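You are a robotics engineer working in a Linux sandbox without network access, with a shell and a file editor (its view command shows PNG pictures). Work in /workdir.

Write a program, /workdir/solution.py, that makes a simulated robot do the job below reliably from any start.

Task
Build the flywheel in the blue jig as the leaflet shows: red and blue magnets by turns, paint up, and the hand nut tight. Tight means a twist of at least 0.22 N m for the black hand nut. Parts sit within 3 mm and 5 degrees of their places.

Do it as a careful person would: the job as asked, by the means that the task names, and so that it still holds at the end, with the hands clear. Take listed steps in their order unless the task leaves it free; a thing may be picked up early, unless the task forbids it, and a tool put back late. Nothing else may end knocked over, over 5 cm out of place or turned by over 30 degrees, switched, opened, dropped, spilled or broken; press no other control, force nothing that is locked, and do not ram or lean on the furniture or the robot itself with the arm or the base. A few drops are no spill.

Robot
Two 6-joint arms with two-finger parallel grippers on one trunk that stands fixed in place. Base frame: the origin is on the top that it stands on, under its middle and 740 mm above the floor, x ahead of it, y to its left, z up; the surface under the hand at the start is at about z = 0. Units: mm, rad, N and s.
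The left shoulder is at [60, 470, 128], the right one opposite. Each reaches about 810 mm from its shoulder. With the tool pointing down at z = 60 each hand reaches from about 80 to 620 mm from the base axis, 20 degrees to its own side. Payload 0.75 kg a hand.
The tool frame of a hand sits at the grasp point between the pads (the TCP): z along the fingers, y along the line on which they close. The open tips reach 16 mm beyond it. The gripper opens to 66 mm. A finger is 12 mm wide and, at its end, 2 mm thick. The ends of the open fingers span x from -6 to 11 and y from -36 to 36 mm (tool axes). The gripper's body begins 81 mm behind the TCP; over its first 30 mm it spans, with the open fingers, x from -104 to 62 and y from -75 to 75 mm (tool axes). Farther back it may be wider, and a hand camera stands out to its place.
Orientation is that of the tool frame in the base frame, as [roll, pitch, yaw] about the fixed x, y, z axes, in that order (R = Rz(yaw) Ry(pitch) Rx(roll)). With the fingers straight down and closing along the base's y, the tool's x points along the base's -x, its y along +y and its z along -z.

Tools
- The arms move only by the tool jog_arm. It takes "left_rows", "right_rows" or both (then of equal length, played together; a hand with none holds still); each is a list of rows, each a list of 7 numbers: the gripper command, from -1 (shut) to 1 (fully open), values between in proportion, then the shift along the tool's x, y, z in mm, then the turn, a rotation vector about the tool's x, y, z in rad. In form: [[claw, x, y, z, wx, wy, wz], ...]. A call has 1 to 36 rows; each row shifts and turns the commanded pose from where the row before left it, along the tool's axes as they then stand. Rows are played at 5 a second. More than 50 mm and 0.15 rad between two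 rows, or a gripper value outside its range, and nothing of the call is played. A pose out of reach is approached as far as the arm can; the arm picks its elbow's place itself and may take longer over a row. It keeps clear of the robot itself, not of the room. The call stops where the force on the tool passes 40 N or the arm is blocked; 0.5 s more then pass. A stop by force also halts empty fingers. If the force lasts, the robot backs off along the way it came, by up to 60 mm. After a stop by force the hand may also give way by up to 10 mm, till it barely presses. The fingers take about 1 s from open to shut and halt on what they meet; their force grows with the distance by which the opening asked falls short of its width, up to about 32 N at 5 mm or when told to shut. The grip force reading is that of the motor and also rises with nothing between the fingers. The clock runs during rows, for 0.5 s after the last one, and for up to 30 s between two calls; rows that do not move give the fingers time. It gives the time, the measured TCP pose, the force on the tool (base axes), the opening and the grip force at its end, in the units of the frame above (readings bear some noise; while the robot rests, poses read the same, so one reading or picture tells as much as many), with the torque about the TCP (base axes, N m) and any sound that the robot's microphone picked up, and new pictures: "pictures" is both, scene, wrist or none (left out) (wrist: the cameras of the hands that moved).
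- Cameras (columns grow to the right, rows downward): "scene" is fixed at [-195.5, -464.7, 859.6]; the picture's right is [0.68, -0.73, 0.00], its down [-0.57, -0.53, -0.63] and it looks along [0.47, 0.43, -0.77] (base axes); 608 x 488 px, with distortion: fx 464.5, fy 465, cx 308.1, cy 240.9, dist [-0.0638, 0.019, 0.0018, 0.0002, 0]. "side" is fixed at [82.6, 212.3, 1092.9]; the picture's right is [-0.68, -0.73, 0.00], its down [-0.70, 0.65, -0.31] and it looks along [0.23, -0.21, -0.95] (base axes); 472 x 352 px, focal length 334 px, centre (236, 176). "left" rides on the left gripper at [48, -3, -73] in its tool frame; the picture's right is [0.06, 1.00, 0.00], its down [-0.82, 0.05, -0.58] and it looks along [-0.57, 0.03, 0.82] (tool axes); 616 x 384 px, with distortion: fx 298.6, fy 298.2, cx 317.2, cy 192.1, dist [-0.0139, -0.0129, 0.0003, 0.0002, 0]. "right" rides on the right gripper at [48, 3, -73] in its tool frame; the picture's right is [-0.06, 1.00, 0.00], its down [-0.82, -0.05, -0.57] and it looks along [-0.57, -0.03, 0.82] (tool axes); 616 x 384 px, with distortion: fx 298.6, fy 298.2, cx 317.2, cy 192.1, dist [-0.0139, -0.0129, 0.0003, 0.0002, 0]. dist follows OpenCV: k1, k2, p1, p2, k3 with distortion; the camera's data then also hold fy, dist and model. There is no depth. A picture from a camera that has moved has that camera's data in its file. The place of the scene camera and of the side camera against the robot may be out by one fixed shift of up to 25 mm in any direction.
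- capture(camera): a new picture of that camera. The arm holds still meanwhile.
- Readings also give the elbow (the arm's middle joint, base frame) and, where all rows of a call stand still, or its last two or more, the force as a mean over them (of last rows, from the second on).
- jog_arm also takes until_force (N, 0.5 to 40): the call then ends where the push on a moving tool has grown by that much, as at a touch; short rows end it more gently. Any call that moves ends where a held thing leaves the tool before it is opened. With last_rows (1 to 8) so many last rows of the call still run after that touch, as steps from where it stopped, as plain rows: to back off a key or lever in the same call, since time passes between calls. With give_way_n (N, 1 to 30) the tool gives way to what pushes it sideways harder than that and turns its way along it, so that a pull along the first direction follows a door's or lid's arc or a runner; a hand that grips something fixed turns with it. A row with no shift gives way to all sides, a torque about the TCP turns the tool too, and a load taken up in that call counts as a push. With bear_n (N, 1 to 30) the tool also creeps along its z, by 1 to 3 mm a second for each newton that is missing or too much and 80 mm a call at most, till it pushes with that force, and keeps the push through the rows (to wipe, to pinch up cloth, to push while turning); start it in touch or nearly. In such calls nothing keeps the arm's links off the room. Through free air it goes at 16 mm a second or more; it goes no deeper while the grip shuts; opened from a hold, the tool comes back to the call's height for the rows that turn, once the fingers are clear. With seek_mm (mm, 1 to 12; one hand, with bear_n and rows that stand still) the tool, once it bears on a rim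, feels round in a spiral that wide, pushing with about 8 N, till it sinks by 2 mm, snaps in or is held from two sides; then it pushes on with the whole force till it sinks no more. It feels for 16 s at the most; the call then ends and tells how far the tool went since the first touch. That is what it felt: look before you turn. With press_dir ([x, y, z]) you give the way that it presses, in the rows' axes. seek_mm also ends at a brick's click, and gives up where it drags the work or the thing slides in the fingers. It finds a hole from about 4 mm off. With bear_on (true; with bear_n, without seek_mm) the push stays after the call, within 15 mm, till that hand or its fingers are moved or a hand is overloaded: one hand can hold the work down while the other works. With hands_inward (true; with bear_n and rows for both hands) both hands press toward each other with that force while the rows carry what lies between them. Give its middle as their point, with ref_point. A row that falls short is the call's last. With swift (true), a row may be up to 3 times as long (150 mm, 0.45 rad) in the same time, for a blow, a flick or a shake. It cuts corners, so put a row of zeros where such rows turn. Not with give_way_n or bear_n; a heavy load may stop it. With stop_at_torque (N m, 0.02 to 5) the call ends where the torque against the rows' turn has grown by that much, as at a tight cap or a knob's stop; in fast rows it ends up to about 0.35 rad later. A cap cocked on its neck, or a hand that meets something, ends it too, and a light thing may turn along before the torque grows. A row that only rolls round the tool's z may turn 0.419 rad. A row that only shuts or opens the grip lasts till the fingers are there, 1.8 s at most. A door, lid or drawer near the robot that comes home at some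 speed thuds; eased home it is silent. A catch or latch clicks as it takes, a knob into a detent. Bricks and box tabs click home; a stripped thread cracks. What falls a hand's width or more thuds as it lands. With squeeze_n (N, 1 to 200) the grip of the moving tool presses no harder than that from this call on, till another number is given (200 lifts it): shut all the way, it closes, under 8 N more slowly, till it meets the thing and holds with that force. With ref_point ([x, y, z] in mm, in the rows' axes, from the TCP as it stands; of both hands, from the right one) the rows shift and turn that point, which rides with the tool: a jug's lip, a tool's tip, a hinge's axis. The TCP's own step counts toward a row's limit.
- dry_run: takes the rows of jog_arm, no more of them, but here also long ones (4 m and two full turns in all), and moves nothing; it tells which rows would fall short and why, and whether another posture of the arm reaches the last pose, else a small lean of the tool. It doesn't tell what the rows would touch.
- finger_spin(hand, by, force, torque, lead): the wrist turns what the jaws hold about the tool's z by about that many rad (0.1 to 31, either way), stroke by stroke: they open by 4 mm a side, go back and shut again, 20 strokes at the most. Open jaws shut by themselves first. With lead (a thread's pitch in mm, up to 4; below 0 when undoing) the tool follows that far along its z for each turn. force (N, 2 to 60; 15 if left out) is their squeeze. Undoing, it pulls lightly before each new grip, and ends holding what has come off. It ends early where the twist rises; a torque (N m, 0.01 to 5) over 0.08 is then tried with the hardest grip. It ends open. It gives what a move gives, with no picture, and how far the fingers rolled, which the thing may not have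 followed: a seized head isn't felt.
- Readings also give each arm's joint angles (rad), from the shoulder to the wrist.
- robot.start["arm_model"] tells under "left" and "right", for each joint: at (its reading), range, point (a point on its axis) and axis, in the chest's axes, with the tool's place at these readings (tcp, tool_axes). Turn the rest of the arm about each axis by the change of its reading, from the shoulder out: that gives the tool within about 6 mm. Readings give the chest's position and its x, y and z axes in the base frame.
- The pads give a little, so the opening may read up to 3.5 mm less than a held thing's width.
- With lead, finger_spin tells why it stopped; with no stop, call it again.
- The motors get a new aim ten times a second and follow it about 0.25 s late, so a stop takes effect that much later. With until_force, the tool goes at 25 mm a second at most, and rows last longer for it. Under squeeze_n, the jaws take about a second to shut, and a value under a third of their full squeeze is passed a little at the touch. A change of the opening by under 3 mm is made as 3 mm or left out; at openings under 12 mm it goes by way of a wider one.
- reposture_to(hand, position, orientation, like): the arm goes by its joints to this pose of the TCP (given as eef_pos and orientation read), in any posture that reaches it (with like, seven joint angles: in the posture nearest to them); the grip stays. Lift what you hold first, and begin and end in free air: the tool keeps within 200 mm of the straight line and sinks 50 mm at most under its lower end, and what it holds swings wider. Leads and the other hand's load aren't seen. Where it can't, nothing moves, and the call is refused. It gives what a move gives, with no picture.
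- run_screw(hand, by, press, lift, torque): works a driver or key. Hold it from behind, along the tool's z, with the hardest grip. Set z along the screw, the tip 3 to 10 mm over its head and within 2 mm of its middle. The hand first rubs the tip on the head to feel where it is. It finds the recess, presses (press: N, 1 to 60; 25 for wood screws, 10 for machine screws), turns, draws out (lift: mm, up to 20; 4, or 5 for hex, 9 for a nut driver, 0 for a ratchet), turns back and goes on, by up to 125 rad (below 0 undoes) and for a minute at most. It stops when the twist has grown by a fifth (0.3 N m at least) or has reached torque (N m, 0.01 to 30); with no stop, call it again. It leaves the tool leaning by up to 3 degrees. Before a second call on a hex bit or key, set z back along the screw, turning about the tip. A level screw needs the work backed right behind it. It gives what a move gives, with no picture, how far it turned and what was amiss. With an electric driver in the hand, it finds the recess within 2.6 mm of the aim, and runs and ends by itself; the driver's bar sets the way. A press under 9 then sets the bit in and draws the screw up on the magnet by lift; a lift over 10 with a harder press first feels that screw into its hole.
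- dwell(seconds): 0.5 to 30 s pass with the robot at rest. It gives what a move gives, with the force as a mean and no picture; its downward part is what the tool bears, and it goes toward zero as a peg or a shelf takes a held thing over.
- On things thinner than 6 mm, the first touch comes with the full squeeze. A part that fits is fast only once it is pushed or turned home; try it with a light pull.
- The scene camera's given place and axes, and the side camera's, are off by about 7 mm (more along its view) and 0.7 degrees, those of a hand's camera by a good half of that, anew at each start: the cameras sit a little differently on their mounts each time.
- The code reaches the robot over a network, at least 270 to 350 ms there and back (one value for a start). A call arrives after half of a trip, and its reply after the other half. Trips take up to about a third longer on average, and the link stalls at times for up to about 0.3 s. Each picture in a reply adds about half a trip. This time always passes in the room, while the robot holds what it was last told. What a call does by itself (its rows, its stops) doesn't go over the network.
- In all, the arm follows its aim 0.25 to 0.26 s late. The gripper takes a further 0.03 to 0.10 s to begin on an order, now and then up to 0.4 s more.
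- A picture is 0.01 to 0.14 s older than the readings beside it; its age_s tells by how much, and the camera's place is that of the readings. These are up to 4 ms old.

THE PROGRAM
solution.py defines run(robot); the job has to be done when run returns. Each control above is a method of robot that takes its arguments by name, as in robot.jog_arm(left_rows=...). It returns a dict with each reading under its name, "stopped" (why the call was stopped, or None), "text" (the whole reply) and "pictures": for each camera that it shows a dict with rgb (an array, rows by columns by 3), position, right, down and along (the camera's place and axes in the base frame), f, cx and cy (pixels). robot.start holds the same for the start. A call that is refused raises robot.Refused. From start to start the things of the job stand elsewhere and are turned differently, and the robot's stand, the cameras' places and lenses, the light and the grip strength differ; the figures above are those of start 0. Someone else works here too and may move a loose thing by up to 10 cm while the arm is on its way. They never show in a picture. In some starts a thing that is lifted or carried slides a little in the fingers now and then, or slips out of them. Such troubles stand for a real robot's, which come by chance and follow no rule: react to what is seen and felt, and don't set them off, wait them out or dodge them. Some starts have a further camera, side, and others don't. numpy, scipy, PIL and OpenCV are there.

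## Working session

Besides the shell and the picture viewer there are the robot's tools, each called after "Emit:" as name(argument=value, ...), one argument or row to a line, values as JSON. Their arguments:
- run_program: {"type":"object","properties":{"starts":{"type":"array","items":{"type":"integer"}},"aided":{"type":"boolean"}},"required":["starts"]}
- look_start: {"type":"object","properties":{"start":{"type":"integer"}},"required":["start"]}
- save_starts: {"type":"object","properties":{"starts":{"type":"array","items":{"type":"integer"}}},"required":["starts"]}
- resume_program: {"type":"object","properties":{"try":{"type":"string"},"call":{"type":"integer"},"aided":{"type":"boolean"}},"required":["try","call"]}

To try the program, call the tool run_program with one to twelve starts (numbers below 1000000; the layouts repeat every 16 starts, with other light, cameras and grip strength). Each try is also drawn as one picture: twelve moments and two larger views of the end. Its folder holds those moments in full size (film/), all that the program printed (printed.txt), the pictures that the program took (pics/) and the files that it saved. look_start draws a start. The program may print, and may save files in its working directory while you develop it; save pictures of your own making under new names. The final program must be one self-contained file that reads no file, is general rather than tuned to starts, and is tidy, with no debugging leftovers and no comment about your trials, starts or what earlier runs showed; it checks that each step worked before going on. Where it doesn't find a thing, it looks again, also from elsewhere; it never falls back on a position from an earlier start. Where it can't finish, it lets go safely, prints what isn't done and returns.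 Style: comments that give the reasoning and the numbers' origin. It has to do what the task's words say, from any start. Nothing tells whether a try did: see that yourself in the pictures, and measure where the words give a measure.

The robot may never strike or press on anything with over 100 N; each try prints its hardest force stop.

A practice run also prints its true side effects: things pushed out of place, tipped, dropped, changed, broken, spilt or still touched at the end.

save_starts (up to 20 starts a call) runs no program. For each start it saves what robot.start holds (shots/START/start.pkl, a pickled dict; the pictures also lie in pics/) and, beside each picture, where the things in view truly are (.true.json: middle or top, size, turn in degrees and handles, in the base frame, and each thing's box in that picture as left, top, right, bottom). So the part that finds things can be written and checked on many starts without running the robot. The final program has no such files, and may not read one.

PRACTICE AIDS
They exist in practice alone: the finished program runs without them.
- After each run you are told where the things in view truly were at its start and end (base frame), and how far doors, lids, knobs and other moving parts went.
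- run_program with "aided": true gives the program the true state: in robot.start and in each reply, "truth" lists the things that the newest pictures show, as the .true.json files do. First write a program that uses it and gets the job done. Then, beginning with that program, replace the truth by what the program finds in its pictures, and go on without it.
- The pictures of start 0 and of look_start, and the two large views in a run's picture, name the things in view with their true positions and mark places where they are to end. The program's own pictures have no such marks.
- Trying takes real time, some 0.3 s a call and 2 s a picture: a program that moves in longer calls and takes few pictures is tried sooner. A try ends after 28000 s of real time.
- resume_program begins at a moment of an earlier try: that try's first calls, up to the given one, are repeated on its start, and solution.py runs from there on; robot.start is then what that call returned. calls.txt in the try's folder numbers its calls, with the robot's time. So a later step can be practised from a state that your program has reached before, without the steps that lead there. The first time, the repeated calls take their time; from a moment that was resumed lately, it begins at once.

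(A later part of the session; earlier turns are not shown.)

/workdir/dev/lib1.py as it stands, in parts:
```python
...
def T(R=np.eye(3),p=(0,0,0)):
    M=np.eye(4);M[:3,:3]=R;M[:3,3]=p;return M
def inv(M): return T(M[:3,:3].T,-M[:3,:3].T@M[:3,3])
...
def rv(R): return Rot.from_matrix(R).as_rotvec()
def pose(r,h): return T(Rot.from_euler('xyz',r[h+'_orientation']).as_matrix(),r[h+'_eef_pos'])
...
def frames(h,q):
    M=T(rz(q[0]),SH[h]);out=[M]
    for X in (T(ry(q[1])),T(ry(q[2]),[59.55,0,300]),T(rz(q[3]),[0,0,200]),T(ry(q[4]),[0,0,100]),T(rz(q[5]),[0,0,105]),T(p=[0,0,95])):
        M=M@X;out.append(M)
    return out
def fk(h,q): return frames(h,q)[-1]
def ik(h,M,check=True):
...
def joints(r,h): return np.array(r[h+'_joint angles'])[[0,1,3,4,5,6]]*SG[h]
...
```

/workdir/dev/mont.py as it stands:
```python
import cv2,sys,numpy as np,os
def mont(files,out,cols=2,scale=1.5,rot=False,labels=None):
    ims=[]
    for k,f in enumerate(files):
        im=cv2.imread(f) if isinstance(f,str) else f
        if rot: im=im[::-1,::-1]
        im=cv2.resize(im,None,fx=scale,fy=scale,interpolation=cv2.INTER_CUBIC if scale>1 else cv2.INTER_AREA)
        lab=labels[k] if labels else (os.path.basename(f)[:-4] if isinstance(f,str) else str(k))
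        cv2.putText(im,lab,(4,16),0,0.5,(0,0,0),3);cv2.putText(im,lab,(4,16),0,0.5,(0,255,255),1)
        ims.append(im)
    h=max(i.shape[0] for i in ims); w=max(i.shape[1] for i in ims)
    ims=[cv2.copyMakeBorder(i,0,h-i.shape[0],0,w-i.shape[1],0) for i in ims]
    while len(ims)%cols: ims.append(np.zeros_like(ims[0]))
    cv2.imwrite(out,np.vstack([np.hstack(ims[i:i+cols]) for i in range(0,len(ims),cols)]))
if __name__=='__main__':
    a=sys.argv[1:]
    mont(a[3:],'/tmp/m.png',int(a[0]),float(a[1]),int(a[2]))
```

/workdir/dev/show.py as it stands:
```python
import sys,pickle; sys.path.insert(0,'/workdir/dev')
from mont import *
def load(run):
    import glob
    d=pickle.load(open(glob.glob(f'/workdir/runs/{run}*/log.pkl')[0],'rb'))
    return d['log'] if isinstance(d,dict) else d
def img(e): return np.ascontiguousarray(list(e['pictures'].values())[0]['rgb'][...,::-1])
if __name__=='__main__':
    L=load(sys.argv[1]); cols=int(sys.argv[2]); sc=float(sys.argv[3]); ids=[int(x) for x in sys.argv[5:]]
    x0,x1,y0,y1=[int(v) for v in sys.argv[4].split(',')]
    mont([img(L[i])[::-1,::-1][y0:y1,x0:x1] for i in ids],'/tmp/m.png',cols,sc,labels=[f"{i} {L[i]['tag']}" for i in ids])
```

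View /tmp/m1.png

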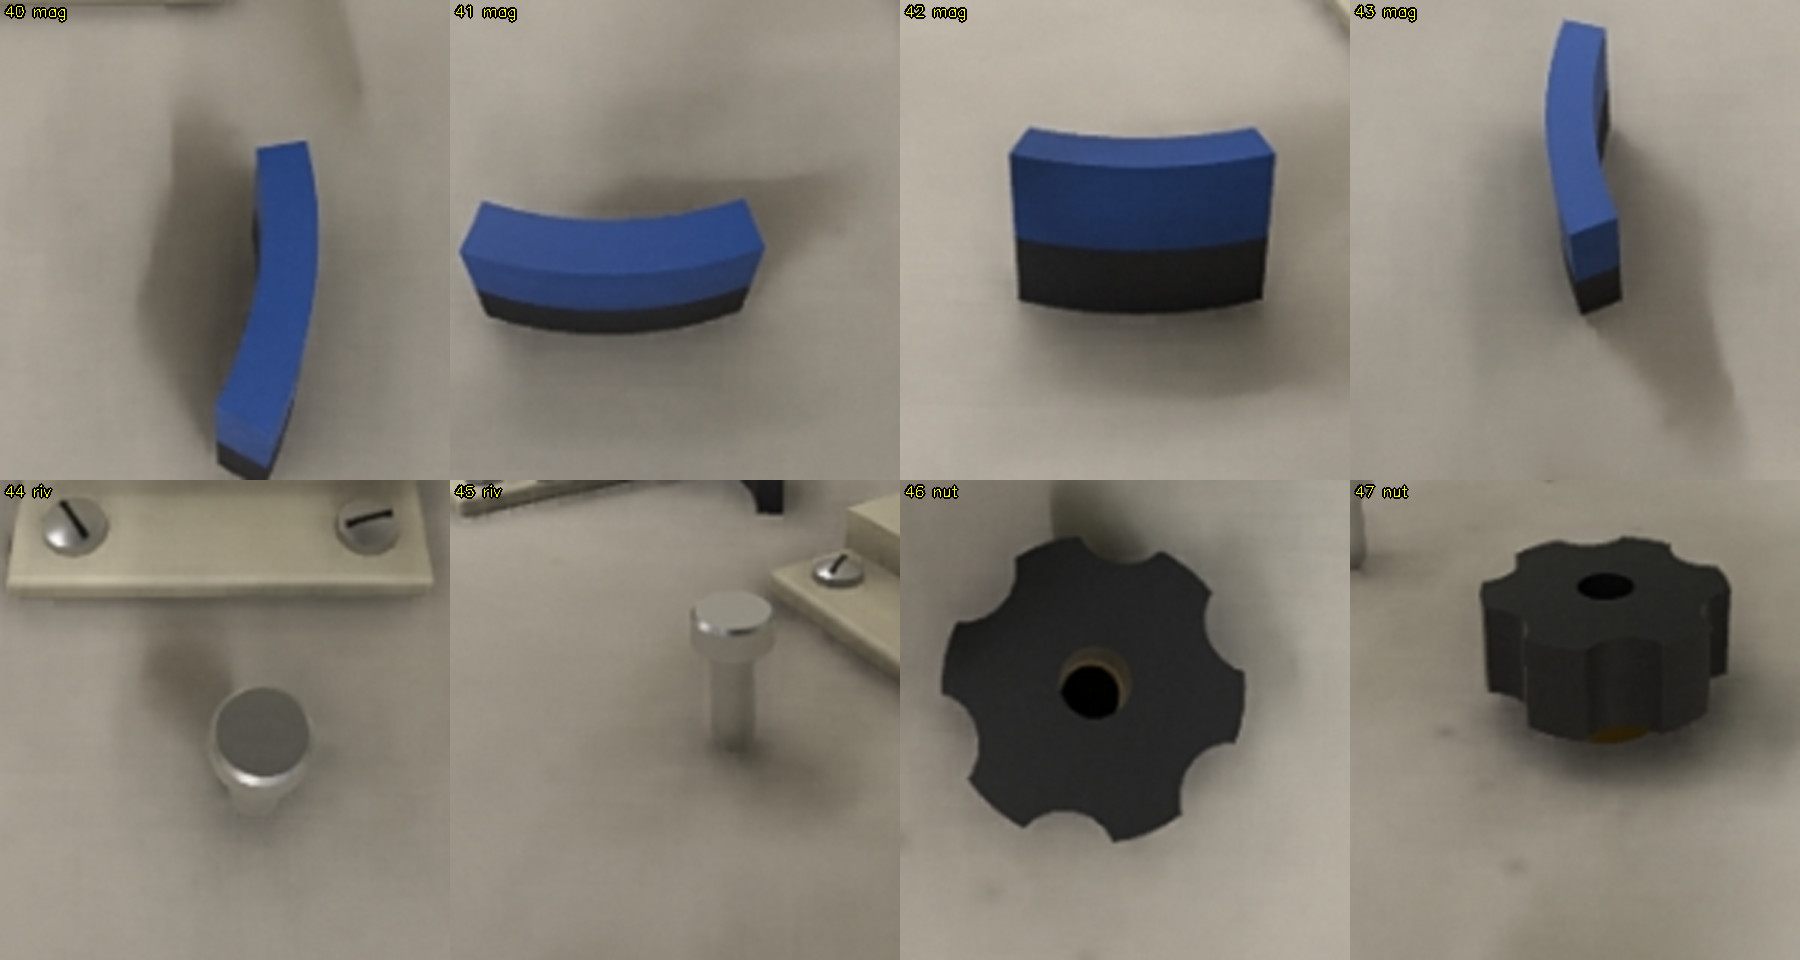

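View /tmp/m.png

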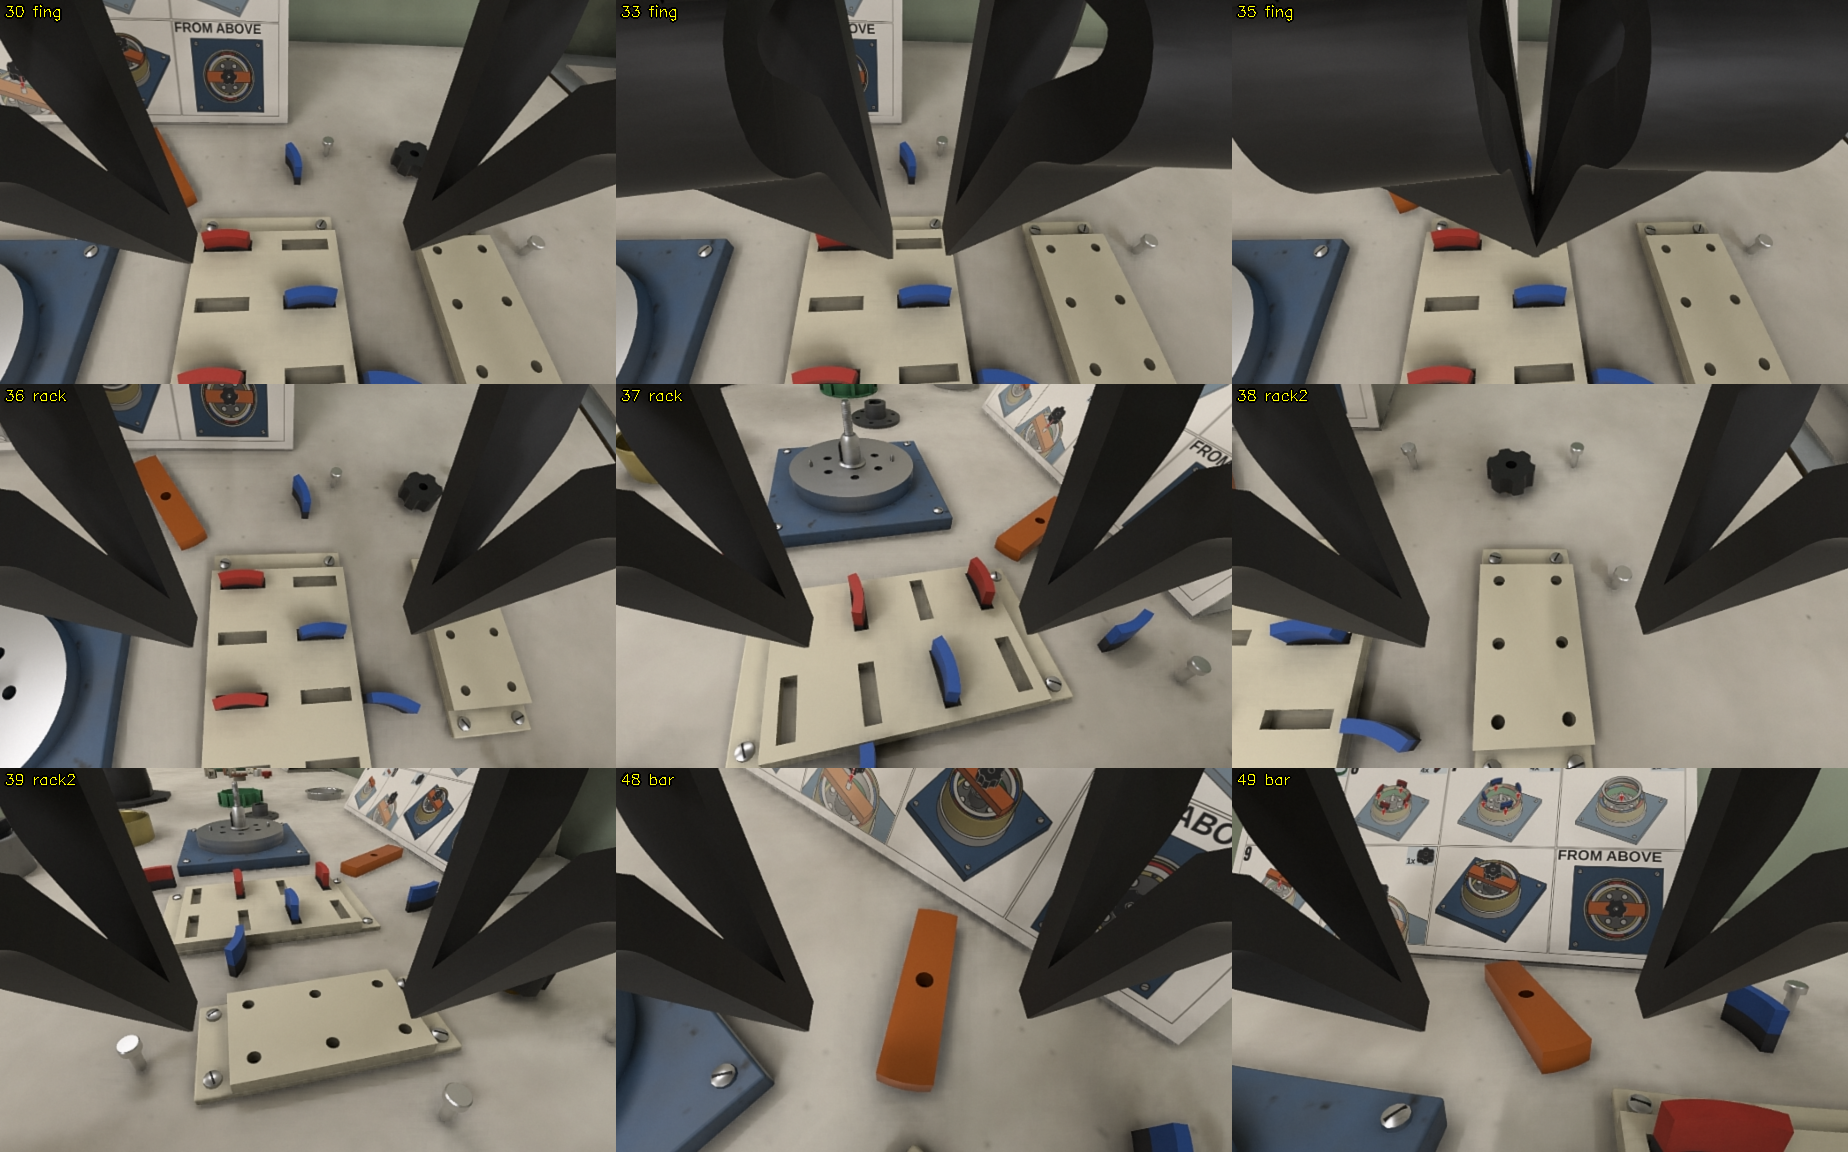

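```bash
cd /workdir && cat > dev/eng.py <<'E'
import sys; sys.path.insert(0,'/workdir/dev')
from lib1 import *
import cv2
from show import load
from mont import mont
def exp6(x): return T(Rot.from_rotvec(x[3:]).as_matrix(),x[:3])
def log6(M): return np.r_[M[:3,3],rv(M[:3,:3])]
def ap(M,P): return P@M[:3,:3].T+M[:3,3]
class Pic:
    def __init__(s,p):
        s.rgb=p['rgb'];s.p=p
        R=np.array([p['right'],p['down'],p['along']],float).T
        s.T=T(Rot.from_matrix(R).as_matrix(),p['position'])
        s.f=np.array([p['f'],p.get('fy',p['f'])]);s.c=np.array([p['cx'],p['cy']]);s.k=np.array(p.get('dist',np.zeros(5)),float)
        g=cv2.GaussianBlur(s.rgb.astype(np.float32),(0,0),.6)
        s.gx=cv2.Sobel(g,-1,1,0,ksize=3)/8;s.gy=cv2.Sobel(g,-1,0,1,ksize=3)/8
        dark=(cv2.GaussianBlur(s.rgb,(0,0),1).max(2)<85).astype(np.uint8)
        s.free=np.ones(dark.shape,np.uint8)
    def uv(s,C):
        x=C[...,:2]/np.maximum(C[...,2:],1);r=np.minimum((x*x).sum(-1,keepdims=True),2.5);k=s.k
        xy=x[...,:1]*x[...,1:]
        x=x*(1+k[0]*r+k[1]*r*r)+2*xy*k[[2,3]]+(r+2*x*x)*k[[3,2]]
        return x*s.f+s.c
    def ray(s,uv):
        x=cv2.undistortPoints(np.array(uv,float).reshape(-1,1,2),np.array([[s.f[0],0,s.c[0]],[0,s.f[1],s.c[1]],[0,0,1]]),s.k).reshape(-1,2)
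        return np.c_[x,np.ones(len(x))]
def samp(im,uv):
    sh=uv.shape[:-1];u=uv.reshape(-1,2).astype(np.float32);n=len(u);m=-(-n//4096)*4096 if n>4096 else n
    u=np.vstack([u,np.zeros((m-n,2),np.float32)]).reshape(-1,min(m,4096),2)
    o=cv2.remap(im,u,None,cv2.INTER_LINEAR)
    return o.reshape(m,-1)[:n].reshape(*sh,-1)
def arc(r,z,n,c=(0,0),a0=0,a1=2*np.pi):
    a=a0+(a1-a0)*(np.arange(n)+.5)/n
    return np.c_[c[0]+r*np.cos(a),c[1]+r*np.sin(a),np.full(n,z),-np.sin(a),np.cos(a),np.zeros(n)]
def seg(a,b,n):
    a,b=np.array(a,float),np.array(b,float);t=(b-a)/np.linalg.norm(b-a)
    return np.c_[a+(b-a)*((np.arange(n)+.5)/n)[:,None],np.tile(t,(n,1))]
def rect(x0,x1,y0,y1,z,n,m=None):
    m=m or n
    return np.vstack([seg((x0,y0,z),(x1,y0,z),n),seg((x0,y1,z),(x1,y1,z),n),seg((x0,y0,z),(x0,y1,z),m),seg((x1,y0,z),(x1,y1,z),m)])
def barrel(eye,r,z0,z1,n,c=(0,0)):
    d=eye[:2]-c;a=np.arctan2(d[1],d[0]);b=np.arccos(min(r/np.linalg.norm(d),1))
    return np.vstack([seg((c[0]+r*np.cos(t),c[1]+r*np.sin(t),z0),(c[0]+r*np.cos(t),c[1]+r*np.sin(t),z1),n) for t in (a-b,a+b)])
def tube(P,r0,r1,z0,z1,c=(0,0)):
    r=np.hypot(P[...,0]-c[0],P[...,1]-c[1]);d=np.maximum(r-r1,np.maximum(z0-P[...,2],P[...,2]-z1))
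    return np.maximum(d,r0-r) if r0>0 else d
def box(P,x,y,z0,z1): return np.maximum(np.maximum(abs(P[...,0])-x,abs(P[...,1])-y),np.maximum(z0-P[...,2],P[...,2]-z1))
def visible(P,eye,sdf):
    d=eye-P;d/=np.linalg.norm(d,axis=1,keepdims=True)
    t=np.r_[.4,.8,1.3,np.arange(2,80,1.)]
    return sdf(P[:,None]+d[:,None]*t[:,None]).min(1)>-.08
def match(pic,X,E,sig,R=None):
    C=ap(X,E[:,:3]);uv=pic.uv(C);t=pic.uv(C+.1*E[:,3:]@X[:3,:3].T)-uv;t/=np.linalg.norm(t,axis=1,keepdims=True)+1e-9
    n=np.c_[-t[:,1],t[:,0]];R=R or max(2,2.5*sig);k=np.arange(-R,R+.01,.5)
    S=uv[:,None]+n[:,None]*k[:,None]
    g=sum(samp(pic.gx,S+j*t[:,None])*n[:,None,:1]+samp(pic.gy,S+j*t[:,None])*n[:,None,1:] for j in (-1.2,0,1.2))/3
    g=np.sqrt((g*g).mean(-1))
    a,b,c=g[:,:-2],g[:,1:-1],g[:,2:];pk=(b>=a)&(b>c)
    off=k[1:-1]+.25*(a-c)/np.minimum(a-2*b+c,-1e-6)
    w=np.where(pk,b*b/(b*b+9)*np.exp(-.5*(np.clip(off,-99,99)/sig)**2),0);i=w.argmax(1);j=np.arange(len(i))
    H,W=pic.free.shape;ok=(uv[:,0]>2)&(uv[:,0]<W-3)&(uv[:,1]>2)&(uv[:,1]<H-3)&(samp(pic.free,uv)[:,0]>0)
    return uv+n*np.clip(off[j,i],-R,R)[:,None],n,w[j,i]*ok,ok
def draw(pic,items,scale=3,crop=True,flip=True):
    im=cv2.resize(pic.rgb[...,::-1],None,fx=scale,fy=scale,interpolation=cv2.INTER_CUBIC);U=[]
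    for X,P,col in items:
        uv=(pic.uv(ap(X,P[:,:3]))+.5)*scale-.5;U.append(uv)
        for u in uv:
            if abs(u).max()<1e4: cv2.circle(im,(int(round(u[0])),int(round(u[1]))),1,col,-1)
    if crop:
        U=np.vstack(U);x0,y0=np.maximum(U.min(0)-8*scale,0).astype(int);x1,y1=(U.max(0)+8*scale).astype(int);im=im[y0:y1,x0:x1]
    return np.ascontiguousarray(im[::-1,::-1]) if flip else im
E
cat > dev/t1.py <<'E'
from eng import *
# finger tip corners by stereo between openings
L=load('005')
for h,ids in (('right',range(30,35)),('left',range(51,56))):
    obs=[]
    for i in ids:
        e=L[i];p=Pic(e['pictures'][h]);X=inv(pose(e,h))@p.T
        obs.append((e[h+'_grip_width'],p))
    print(h,X.round(4))
    ims=[cv2.resize(np.clip(p.rgb[100:200,180:450,::-1].astype(float)*2.2,0,255).astype(np.uint8),None,fx=3.3,fy=3.3,interpolation=cv2.INTER_CUBIC) for w,p in obs[:4]]
    mont(ims,f'/tmp/f_{h}.png',2,1,labels=[str(w) for w,p in obs])
cv2.imwrite('/tmp/m.png',np.vstack([cv2.imread('/tmp/f_right.png'),cv2.imread('/tmp/f_left.png')]))
d=pickle.load(open('/workdir/runs/005_start0/log.pkl','rb'))
for c in d['calls'][1:12]:
    h=c['hand'];q=joints(c,h);print(log6(inv(fk(h,q))@pose(c,h))*[1,1,1,57,57,57], ((q-ik(h,c['cmd']))*1000).round(0),ik(h,pose(c,h))*1000)
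E
cd dev && python3 t1.py
```

```text
right [[ -0.06  -0.82  -0.57  47.9 ]
 [  1.    -0.05  -0.03   3.55]
 [  0.    -0.58   0.82 -73.11]
 [  0.     0.     0.     1.  ]]
left [[  0.06  -0.82  -0.57  47.35]
 [  1.     0.05   0.04  -2.54]
 [ -0.    -0.57   0.82 -72.38]
 [  0.     0.     0.     1.  ]]
[-0.72  0.25 -0.96 -0.05 -0.18 -0.11] [-2. -3. -5. -9.  7.  6.] [ 859.65   70.44 1756.79  286.01  986.24 -405.66]
[-0.12  0.43 -0.6  -0.06 -0.11  0.05] [ 1. -4. 11. -4. -1. -2.] [1218.97  386.69 1354.68 -216.57 1236.14 1222.06]
[-0.41  0.34 -0.37  0.1  -0.03  0.1 ] [  5.   1.   0. -11.   3.  -4.] [1096.68  556.19 1069.54  -18.09 1370.93 2220.21]
[ 0.08  0.18 -0.61  0.05  0.03  0.08] [  3.  28. -13.  -7.   6.   5.] [ 876.32  316.41 1365.43  157.92 1295.59 -924.87]
[-0.1   0.25  0.1   0.05  0.02  0.06] [ -1.  10. -21.  -5.  10.  -5.] [1078.21  858.91  576.48  -29.12 1722.62 2756.36]
[-0.51  0.03 -0.39 -0.02  0.06  0.01] [  0.  27. -12.  -5.   7.   2.] [  877.     429.7   1377.87   253.75  1168.94 -1081.89]
[-0.1  -0.   -0.9  -0.04 -0.09 -0.03] [-1.  5. -6. -4.  2. -7.] [1237.96  694.59  932.13 -299.75 1515.53 2013.78]
[-0.41  0.13 -0.16 -0.03 -0.04  0.1 ] [ 1. 25. -9. -6.  5.  0.] [ 1044.3    701.9    909.51   -27.82  1478.47 -2343.93]
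[-0.04 -0.25 -0.54  0.1  -0.06  0.01] [  1.  28. -13.  -8.  10.  -3.] [  765.35   296.88  1473.18   332.75  1179.18 -1389.41]
[-0.15  0.5   0.33 -0.23  0.11  0.09] [ 2.  3. -9. -3.  6. -7.] [1150.22  743.12  759.68 -244.98 1701.48 -890.3 ]
[ 0.06  0.14 -0.22  0.    0.   -0.01] [-1. 29. -9. -6.  6.  2.] [ 1193.96   477.25  1314.55  -367.98  1164.15 -1731.32]
```

View /tmp/m.png

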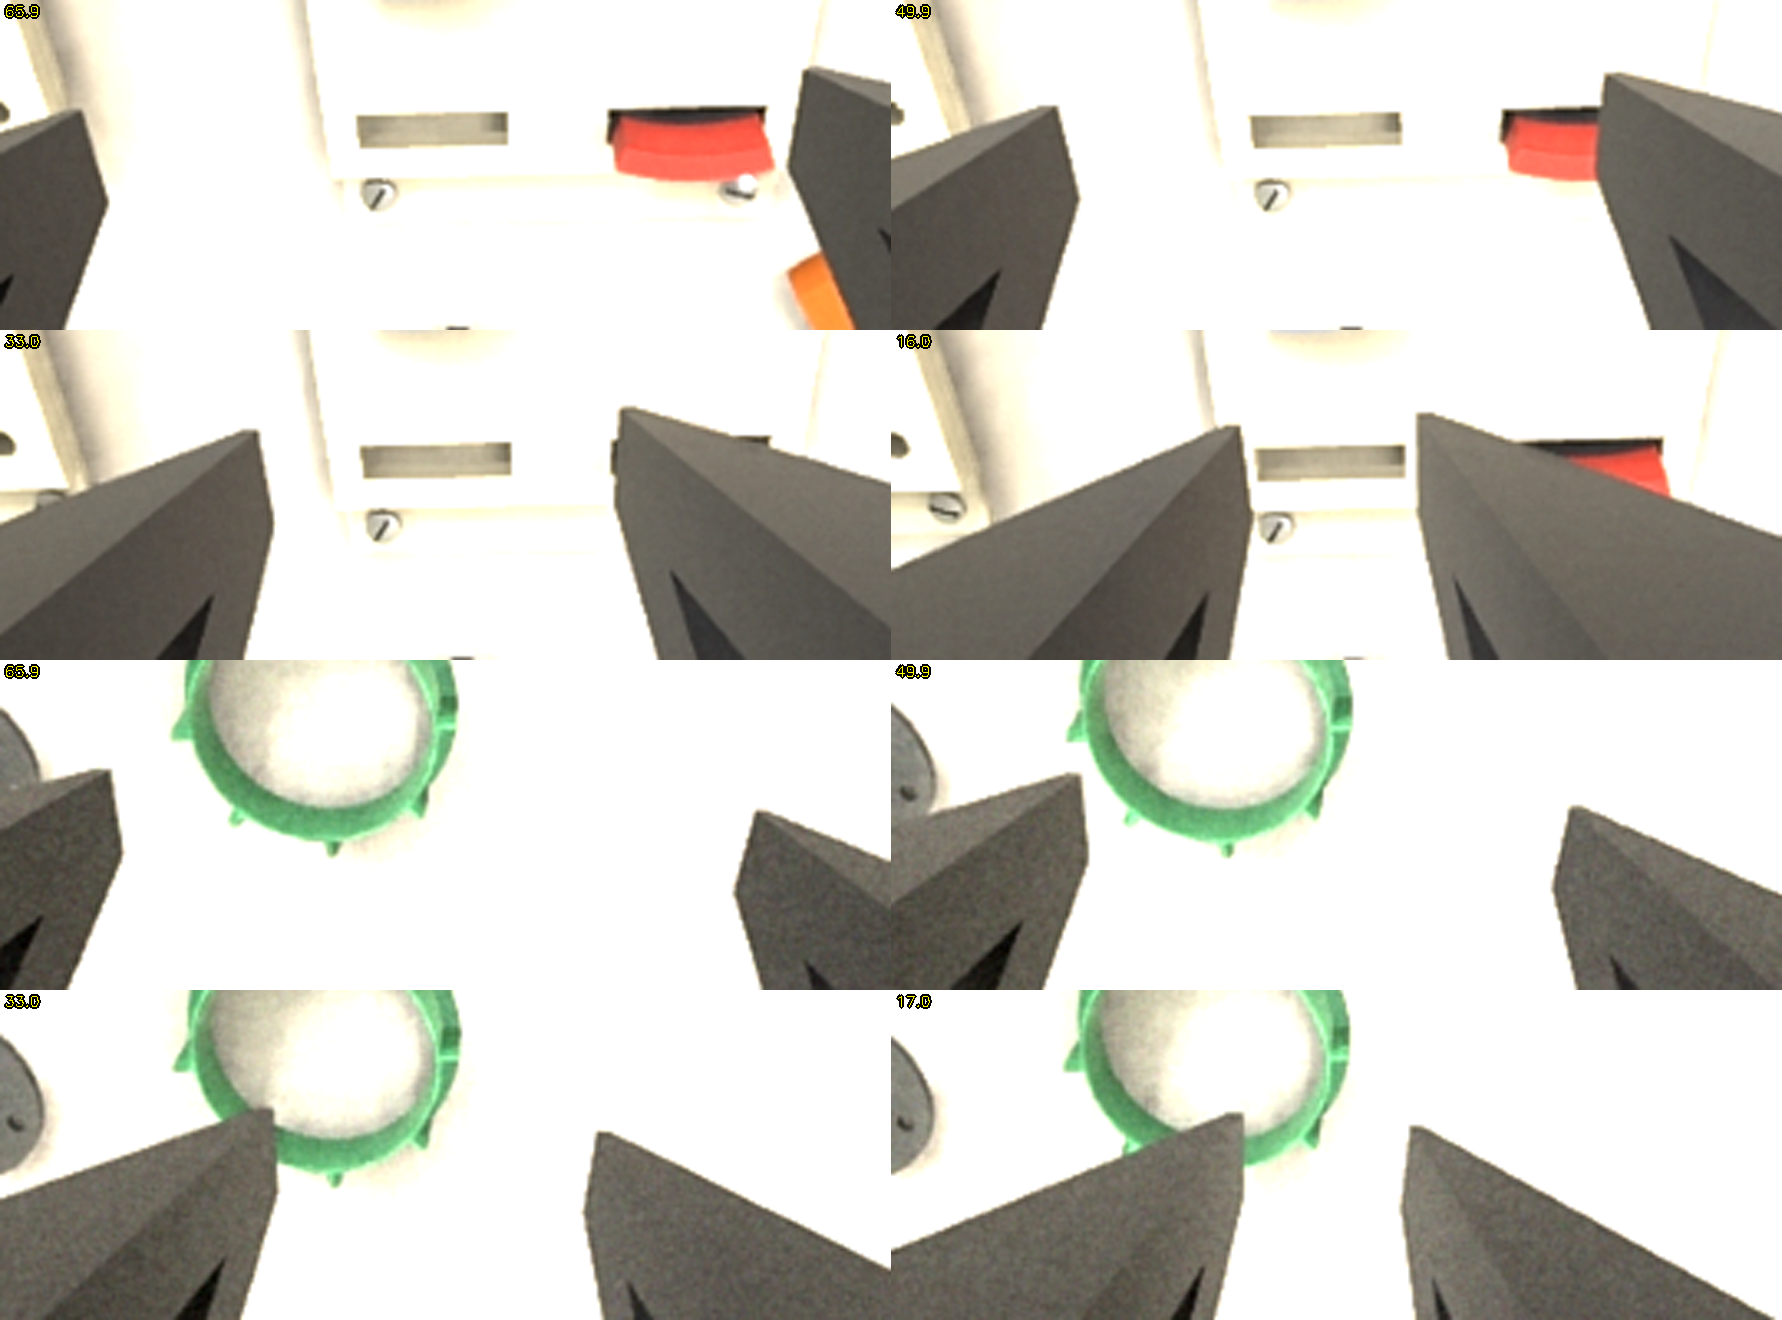

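```bash
cd /workdir/dev && cat > t2.py <<'E'
from eng import *
from scipy.optimize import least_squares
L=load('005')[:30]
pics=[Pic(e['pictures']['right']) for e in L]
# finger mask from the median over the 30 views
mx=np.percentile(np.array([p.rgb.max(2) for p in pics]),80,axis=0)
fm=cv2.dilate((mx<100).astype(np.uint8),np.ones((7,7)))
for p in pics: p.free=1-fm
P0=dict(hp=80,zp=12,rd=57,zd=26,Rh=27,rh=3.6)
def model(k,eye):
    E=[rect(-k['hp'],k['hp'],-k['hp'],k['hp'],k['zp'],25),arc(k['rd'],k['zd'],100)]
    E+=[arc(k['rh'],k['zd'],14,(k['Rh']*np.cos(a),k['Rh']*np.sin(a))) for a in np.arange(30,360,60)*D]
    return np.vstack(E)
def sdf(k): return lambda P:np.minimum.reduce([box(P,k['hp'],k['hp'],0,k['zp']),tube(P,0,k['rd'],0,k['zd']),tube(P,0,9,0,k['zd']+25),tube(P,0,5,0,k['zd']+55)])
J=T(p=[330,0,0]);Xs=[]
for p in pics:
    X=inv(p.T)@J
    # coarse: image shift that puts holes on dark spots
    a=np.arange(30,360,60)*D;Hc=np.c_[27*np.cos(a),27*np.sin(a),np.full(6,26)]
    g=p.rgb.mean(2).astype(np.float32);dog=cv2.GaussianBlur(g,(0,0),8)-cv2.GaussianBlur(g,(0,0),3);dog=np.clip(dog,0,30)*cv2.erode(p.free,np.ones((11,11)))
    best=(-1,)
    G=np.stack(np.meshgrid(np.arange(-30,30,1.),np.arange(-30,30,1.)),-1).reshape(-1,1,2)
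    for yaw in range(-6,7,2):
      for dz in (-8,-4,0,4,8):
        C=ap(X@T(rz(yaw*D),[0,0,dz]),Hc);s=samp(dog,p.uv(C[None]+np.c_[G[:,0],np.zeros(len(G))][:,None]))[...,0].sum(1)
        if s.max()>best[0]: best=(s.max(),T(p=np.r_[G[s.argmax(),0],0])@X@T(rz(yaw*D),[0,0,dz]))
    Xs.append(best[1])
def bundle(pics,Xs,k,model,sdf,free,sigs,prior=None):
    for sig in sigs:
        N=6*len(pics)+len(free);H=np.zeros((N,N));b=np.zeros(N);res=[]
        for i,(p,X) in enumerate(zip(pics,Xs)):
            eye=inv(X)[:3,3];E=model(k,eye);v=visible(E[:,:3],eye,sdf(k));E=E[v]
            m,n,w,ok=match(p,X,E,sig)
            f=lambda X,E:((p.uv(ap(X,E[:,:3]))-m)*n).sum(1)
            r=f(X,E);Jm=[(f(X@exp6(np.eye(6)[j]*1e-4),E)-r)/1e-4 for j in range(6)]
            Jm+=[(f(X,model({**k,a:k[a]+1e-4},eye)[v])-r)/1e-4 for a in free]
            Jm=np.array(Jm).T;ix=np.r_[6*i:6*i+6,6*len(pics):N]
            H[np.ix_(ix,ix)]+=Jm.T@(Jm*w[:,None]);b[ix]+=Jm.T@(w*r);res.append(np.sqrt((w*r*r).sum()/w.sum()))
        H+=np.diag(np.r_[np.tile([.01,.01,.01,30,30,30],len(pics)),np.full(len(free),.05)])
        d=-np.linalg.solve(H,b)
        for i in range(len(pics)): Xs[i]=Xs[i]@exp6(d[6*i:6*i+6])
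        for j,a in enumerate(free): k[a]+=d[6*len(pics)+j]
    print({a:round(float(k[a]),2) for a in free},'rms',np.array(res))
if __name__=='__main__':
    k=dict(P0)
    bundle(pics,Xs,k,model,sdf,['hp','zp','rd','rh'],[4,4,3,3,2,2,2,1.5,1.5,1,1,1,.7,.7,.7])
    pickle.dump((k,Xs),open('/tmp/jig.pkl','wb'))
    mont([draw(pics[i],[(Xs[i],model(k,0),(0,0,255))],2) for i in (0,1,2,3,4,5)],'/tmp/m.png',3,.6)
    for p,X in zip(pics,Xs): print(log6(p.T@X)*[1,1,1,57.3,57.3,57.3])
E
python3 t2.py
```

```text
{'hp': 79.68, 'zp': 9.57, 'rd': 59.0, 'rh': 3.88} rms [0.21 0.11 0.12 0.23 0.14 0.19 0.2  0.14 0.25 0.12 0.11 0.18 0.12 0.14 0.16 0.11 0.15 0.12 0.1  0.19 0.13 0.2  0.12 0.11 0.15 0.18 0.15 0.23 0.14 0.12]
[312.21   7.01  15.1    2.19   2.96  -0.06]
[304.25   3.13   3.84   0.7    4.84   0.13]
[308.04  12.28  10.92   2.14   4.44   0.87]
[311.81   7.85  17.08   2.31   3.22   0.56]
[312.66  14.    12.38   2.47   4.39   1.7 ]
[318.37   6.7   17.18   2.53   2.97  -0.08]
[306.84   7.88   4.12   1.03   5.24   0.68]
[317.19  10.64  13.69   2.19   3.82   0.95]
[318.11   9.53  20.4    2.82   2.42   0.12]
[311.65   3.84  10.14   0.87   4.67   1.17]
[315.92   2.81   7.76   0.6    3.86  -0.25]
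[308.88   4.13  11.49   1.01   4.14   0.99]
[314.8    7.73  12.37   1.64   3.89   1.06]
[314.57   9.7   10.08   1.71   3.96   0.34]
[306.34   8.71   6.19   1.3    5.42   1.29]
[306.12   8.56  12.39   1.96   5.11   1.75]
[314.98   3.45  12.68   1.68   3.37  -0.24]
[309.54   8.1   17.84   2.51   4.3    1.32]
[306.09  12.43  16.3    2.78   4.49   1.42]
[316.79   5.08  14.54   2.05   2.98  -0.34]
[309.74  12.51  10.07   2.1    4.48   1.11]
[309.1    6.15  13.05   1.92   3.7    0.34]
[302.78   2.15   0.2    0.32   4.83   0.17]
[303.48  13.7   11.45   2.32   4.51   1.6 ]
[305.65  -3.02  -1.27  -0.27   4.73  -0.5 ]
[313.15   6.07  15.35   1.58   3.98   2.67]
[315.31  15.57  18.76   3.42   3.5    1.09]
[316.71  11.15  18.59   2.79   2.99   1.86]
[307.6    3.84   7.7    1.15   4.29  -0.15]
[307.45   8.31  14.65   2.15   4.35   0.65]
```

View /tmp/m.png

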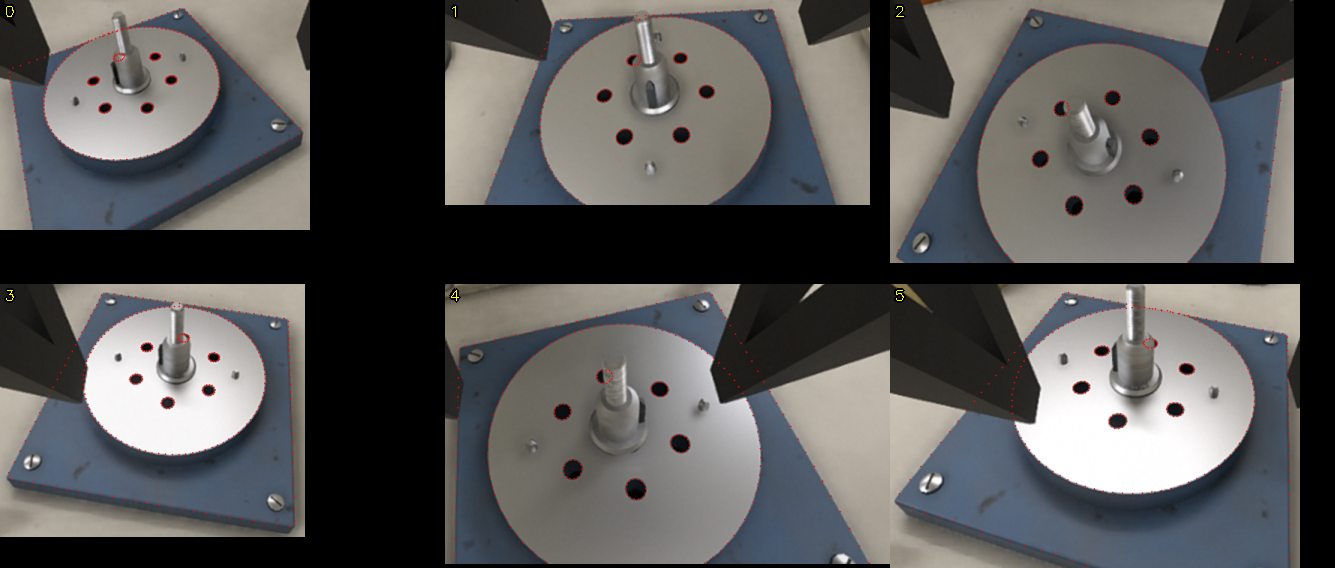

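```bash
cd /workdir/dev && cat > t3.py <<'E'
from eng import *
from scipy.optimize import least_squares
L=load('005')[:30];k,Xs=pickle.load(open('/tmp/jig.pkl','rb'));h='right'
Q=np.array([ik(h,pose(e,h),False) for e in L]);QC=np.array([ik(h,e['cmd'],False) for e in L])
MC=np.mean([log6(inv(pose(e,h))@Pic(e['pictures'][h]).T) for e in L],0);print(MC);MC=exp6(MC)
MASS=[(1,[30,0,206],.8),(2,[0,0,105],.32),(3,[0,0,50],.41),(4,[0,0,40],.11),(5,[-15,0,-20],.75)]
def tau(q):
    F=frames(h,q);ax=[2,1,1,2,1,2];t=np.zeros(6)
    for i,c,m in MASS:
        c=ap(F[i],np.array(c,float))
        for j in range(i+1): t[j]+=np.cross(c-F[j][:3,3],[0,0,-9.81*m])@F[j][:3,ax[j]]/1000
    return t
TAU=np.array([tau(q) for q in Q]);PREV=np.vstack([Q[:1],Q[:-1]])
def res(x,feat,show=False):
    out=[]
    for i,(q,X) in enumerate(zip(Q,Xs)):
        dq=x[:6]+(x[14:].reshape(-1,6)*np.array([f[i] for f in feat]).reshape(-1,6)).sum(0)
        M=fk(h,q+dq);true=T(p=[330,0,x[12]])@np.diag([1+x[13]]*3+[1])@inv(X);true[:3,:3]/=1+x[13];true=true@inv(MC@exp6(x[6:12]))
        e=true@inv(M);out.append(np.r_[true[:3,3]-M[:3,3],rv(e[:3,:3])*200])
        if show: print(((ik(h,true,False)-q)*1000).round(0),TAU[i],((Q[i]-QC[i])*1000).round(0),np.sign(Q[i]-PREV[i]),out[-1].round(1))
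    return np.r_[np.ravel(out),x[6:9]/6,x[9:12]*100,x[:6]*10,x[14:]*10]
for name,feat in (('offs',[]),('sag',[TAU]),('sag+sign',[TAU,np.tanh(TAU/.03)]),('sag+dir',[TAU,np.sign(Q-PREV)]),('sag+sign+dir',[TAU,np.tanh(TAU/.03),np.sign(Q-PREV)]),('sag+sin',[TAU,np.sin(Q),np.cos(Q)]),('all',[TAU,np.tanh(TAU/.03),np.sign(Q-PREV),np.sin(Q),np.cos(Q)])):
    s=least_squares(res,np.zeros(14+6*len(feat)),args=(feat,),x_scale='jac');x=s.x
    print(name,'rms',np.sqrt((s.fun[:180].reshape(-1,6)**2).mean(0)),'off',x[:6]*1000,'cam',x[6:9],x[9:12]/D,x[12],x[13]*100);print(x[14:].reshape(-1,6)*1000)
    if name=='sag+sign+dir': res(x,feat,True)
E
python3 t3.py
```

```text
[ 47.67   2.97 -73.01  -0.47  -0.5    1.57]
offs rms [0.57 0.66 0.82 0.41 0.42 0.4 ] off [ 10.47   1.94  -5.9  -81.52   0.01  28.88] cam [0.21 0.61 5.03] [-0.5   0.06  0.06] 10.379510665946825 -0.3394895815851468
[]
sag rms [0.54 0.52 0.5  0.48 0.52 0.35] off [ 10.14  -4.48  41.07 -81.72  -1.37  28.77] cam [0.18 1.13 2.95] [-0.44  0.06  0.06] 10.425075820722551 0.5447254513578293
[[  0.     0.67 -11.52  -2.99  -3.47  -6.35]]
sag+sign rms [0.54 0.52 0.5  0.48 0.51 0.35] off [ 10.15  -2.12  21.8  -81.73  -1.46  28.79] cam [0.18 1.12 2.97] [-0.44  0.06  0.06] 10.401914155676854 0.5387415424460618
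[[  0.     0.63 -12.15  -1.7   -3.74   0.  ]
 [  0.    -2.12  21.8   -0.24   0.12  -0.31]]
sag+dir rms [0.5  0.52 0.5  0.47 0.48 0.34] off [ 10.24  -1.11  51.31 -81.77  -2.12  29.01] cam [0.23 1.05 3.33] [-0.44  0.06  0.06] 10.435516068528027 0.2868139870113368
[[ -0.     0.23 -13.98  -3.54  -2.22  -5.96]
 [  0.01  -0.7   -1.93   0.04  -1.38   0.04]]
sag+sign+dir rms [0.5  0.52 0.5  0.47 0.48 0.34] off [ 10.26  -0.27  27.86 -81.79  -2.29  29.06] cam [0.23 1.03 3.41] [-0.44  0.05  0.06] 10.392955462811054 0.25322054691393553
[[ -0.     0.16 -15.07  -2.6   -4.04  -0.11]
 [ -0.    -0.27  27.86  -0.18   0.41  -0.29]
 [  0.01  -0.71  -1.98   0.03  -1.44   0.05]]
[  8.   5. -17. -81.   8.  32.] [ 0.    5.66  4.06 -0.18  0.29  0.01] [-2. -4. -6. -7.  8.  4.] [0. 0. 0. 0. 0. 0.] [ 1.5  0.4  1.4 -0.5  0.8 -0.6]
[ 10.  -2.   2. -83.  -7.  29.] [0.   7.42 3.96 0.23 0.14 0.01] [ 2. -4.  9. -5. -1. -0.] [ 1.  1. -1. -1.  1.  1.] [-0.1 -0.3 -0.4  0.1 -0.   0.2]
[ 11.  -0.  -0. -84.  -5.  30.] [0.   8.2  3.89 0.1  0.03 0.01] [  4.   2.  -3. -10.   7.  -4.] [-1.  1. -1.  1.  1.  1.] [ 0.1  0.1  0.1  0.  -0.5  0.1]
[  9.   5. -13. -80.   4.  29.] [ 0.    7.09  4.02 -0.18  0.17 -0.  ] [  3.  26. -12.  -8.   6.   8.] [-1. -1.  1.  1. -1. -1.] [ 0.5  0.4  0.2 -0.2  0.5 -0.1]
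[ 11.  -5.  10. -84.  -8.  29.] [ 0.    9.24  3.72  0.06 -0.11  0.  ] [ -2.  10. -20.  -4.   9.  -5.] [ 1.  1. -1. -1.  1.  1.] [-0.1 -0.5  0.4 -0.  -0.4  0. ]
[ 10.   4. -11. -82.   5.  30.] [ 0.    7.61  3.93 -0.24  0.15 -0.  ] [  1.  28. -15.  -6.  10.   4.] [-1. -1.  1.  1. -1. -1.] [ 0.3  0.2  0.6 -0.4  0.3 -0. ]
[ 10.  -5.  11. -85. -13.  32.] [ 0.    8.74  3.82  0.29 -0.05  0.01] [ 0.  5. -7. -6.  5. -7.] [ 1.  1. -1. -1.  1.  1.] [ 0.1 -0.5 -0.3  0.6 -0.6  0.1]
[ 10.  -3.   6. -82.  -7.  30.] [ 0.    8.77  3.82 -0.06 -0.04 -0.  ] [ 1. 24. -7. -6.  6.  2.] [-1.  1. -1.  1. -1. -1.] [ 0.1 -0.1  0.1  0.5 -0.5 -0. ]
[  9.   7. -17. -80.   8.  31.] [ 0.    6.91  3.95 -0.3   0.13 -0.01] [  1.  27. -13.  -8.   9.  -3.] [-1. -1.  1.  1. -1.  1.] [ 1.1  0.7  0.8 -0.2  0.8 -0.2]
[ 12. -14.  28. -85. -22.  35.] [ 0.    9.    3.88  0.08  0.03 -0.01] [  2.   6. -14.  -2.  12.  -5.] [ 1.  1. -1. -1.  1.  1.] [-0.9 -0.9 -0.8  0.6 -1.   0.5]
[  9.  -5.   9. -82. -12.  31.] [ 0.    7.8   3.88  0.12  0.09 -0.01] [-1. 29. -9. -6.  6.  2.] [ 1. -1.  1. -1. -1. -1.] [-0.3 -1.  -0.6  1.   0.   0.4]
[ 10.  -4.   6. -81. -11.  32.] [ 0.    7.99  3.99  0.01  0.12 -0.02] [ 2.  4. -5. -6.  6. -4.] [-1.  1. -1.  1.  1.  1.] [-0.4 -0.3 -0.8  0.5 -0.1 -0.2]
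[ 11.  -3.   5. -83.  -7.  28.] [ 0.    8.74  3.87 -0.02  0.01 -0.  ] [ 1.  1. -4. -4.  6.  4.] [-1.  1. -1.  1.  1. -1.] [-0.4 -0.4 -0.3 -0.2 -0.2  0.5]
[ 10.  -2.   3. -82.  -5.  28.] [ 0.    8.25  3.82  0.08 -0.    0.01] [ -2.  32. -10.  -4.   7.   1.] [ 1. -1.  1. -1. -1. -1.] [-0.  -0.7  0.1  0.3 -0.1  0.2]
[ 12.  -7.  17. -85. -14.  32.] [ 0.    9.22  3.79  0.26 -0.06 -0.01] [ -2.   9. -19.  -5.  11.  -5.] [ 1.  1. -1. -1.  1.  1.] [-0.4 -0.5 -0.6  0.1 -0.7  0.3]
[ 13.  -4.  10. -86.  -9.  31.] [ 0.    9.22  3.8   0.08 -0.   -0.01] [  3.  41. -27.  -9.  14.   1.] [-1. -1. -1.  1.  1. -1.] [-0.7 -0.   0.4 -0.1 -0.9  0.1]
[  9.   3. -10. -80.   4.  28.] [ 0.    6.95  3.98 -0.1   0.27 -0.01] [  5.  28. -14. -14.  12.  12.] [-1. -1.  1.  1. -1. -1.] [ 0.2 -0.1  0.1 -0.5  0.6 -0.1]
[ 12.   3.  -7. -83.   0.  29.] [ 0.    8.92  3.92 -0.09  0.06  0.02] [  2.   5. -11.  -8.   5.   1.] [-1.  1. -1.  1.  1.  1.] [-0.1  0.4 -0.1 -0.5 -0.1  0.2]
[ 13.   4.  -9. -86.   1.  31.] [ 0.    8.63  3.89 -0.01  0.03  0.01] [ -1.  39. -26.  -3.  16.  -6.] [ 1. -1.  1. -1. -1.  1.] [-0.2  0.6 -0.5 -0.6 -0.6  0.1]
[  9.   4. -14. -82.   9.  31.] [ 0.    6.61  3.97 -0.18  0.26 -0.01] [-1. 23. -9. -4.  8.  1.] [-1. -1.  1.  1. -1. -1.] [ 0.7 -0.1  0.9 -0.7  0.7 -0.3]
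[ 10.  -1.   2. -82.  -5.  28.] [ 0.    8.71  3.82  0.12 -0.05  0.01] [ -3.   7. -15.  -2.  13.  -8.] [ 1.  1. -1. -1.  1.  1.] [ 0.1 -0.1  0.1  0.2  0.   0.1]
[ 10.   3. -10. -81.   2.  31.] [ 0.    6.71  4.05 -0.08  0.24  0.01] [  4.  27. -15.  -7.  11.   7.] [-1. -1.  1.  1. -1. -1.] [ 0.1  0.1 -0.1 -0.4  0.4 -0.5]
[ 10.  -1.  -0. -82.  -5.  28.] [0.   7.18 3.95 0.29 0.12 0.02] [ 1. -0.  1. -3.  1. -7.] [ 1.  1. -1. -1.  1.  1.] [-0.2 -0.2 -0.1 -0.   0.1  0.1]
[ 12.   6. -11. -84.   4.  30.] [0.   8.18 3.89 0.08 0.05 0.01] [  3.   7. -13. -10.  12.  -1.] [-1.  1. -1.  1.  1.  1.] [-0.4  0.9  0.1 -0.6 -0.1  0.1]
[  9.  -5.   6. -81. -11.  29.] [ 0.    6.88  3.91  0.31  0.13 -0.01] [-3. 24. -8. -5.  7.  2.] [ 1. -1.  1. -1. -1. -1.] [-0.3 -1.  -0.7  0.8  0.3  0.6]
[ 11. -86. 174. -77. -93.  39.] [ 0.    9.46  3.57 -0.04 -0.    0.  ] [   3.   99. -201.  -15.  104.   -6.] [-1.  1. -1.  1.  1. -1.] [-0.7 -1.1  0.1  0.9 -0.8  0.8]
[  9.   3.  -7. -81.   3.  29.] [ 0.    8.85  3.8  -0.13 -0.07 -0.02] [  1.  38. -26.  -5.  15.   0.] [-1. -1.  1.  1. -1.  1.] [ 0.3 -0.3  0.  -0.3  0.3  0. ]
[ 10.   2.  -4. -80.  -1.  26.] [ 0.    9.02  3.75 -0.18 -0.03 -0.01] [  3.  23. -43.  -3.  23.   6.] [-1.  1. -1. -1.  1. -1.] [0.  0.2 0.4 0.1 0.1 0.7]
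[  9.   1.  -4. -81.  -4.  27.] [0.   6.89 3.99 0.11 0.25 0.02] [ -4.  29. -14.  -0.  11.  -6.] [ 1. -1.  1. -1. -1.  1.] [ 0.2 -0.2 -0.4  0.2  0.   0.2]
[ 11.   2.  -7. -84.  -0.  31.] [ 0.    8.08  3.98 -0.01  0.14  0.02] [ 2.  6. -8. -5.  5.  5.] [-1.  1. -1.  1.  1. -1.] [ 0.1  0.3  0.1 -0.4 -0.1 -0.2]
sag+sin rms [0.33 0.52 0.46 0.45 0.38 0.31] off [-21.18 -18.4   62.72 -45.83  15.68  28.73] cam [0.24 0.32 3.56] [-0.3   0.04  0.05] 10.332777332371165 0.4170481967413099
[[  0.     5.35 -19.74 -33.89 -15.75  16.85]
 [ 30.33 -38.33   6.55 -17.97 -18.39   0.3 ]
 [ 11.03  -7.32  13.25 -36.58  11.95   0.54]]
all rms [0.31 0.49 0.43 0.46 0.37 0.3 ] off [-18.39 -14.35  46.43 -45.38   8.54  28.78] cam [0.25 0.35 3.37] [-0.31  0.04  0.05] 10.279150930777732 0.5140859875077665
[[  0.     7.42 -27.49 -33.78  -6.03  -1.7 ]
 [ -0.   -14.35  46.43  -0.06  -0.5    0.97]
 [ -0.34  -0.45  -1.24  -0.17  -0.66   0.25]
 [ 28.64 -49.3    7.98 -17.78 -11.27   0.06]
 [  8.19  -8.32  10.73 -37.11   9.98   0.59]]
```

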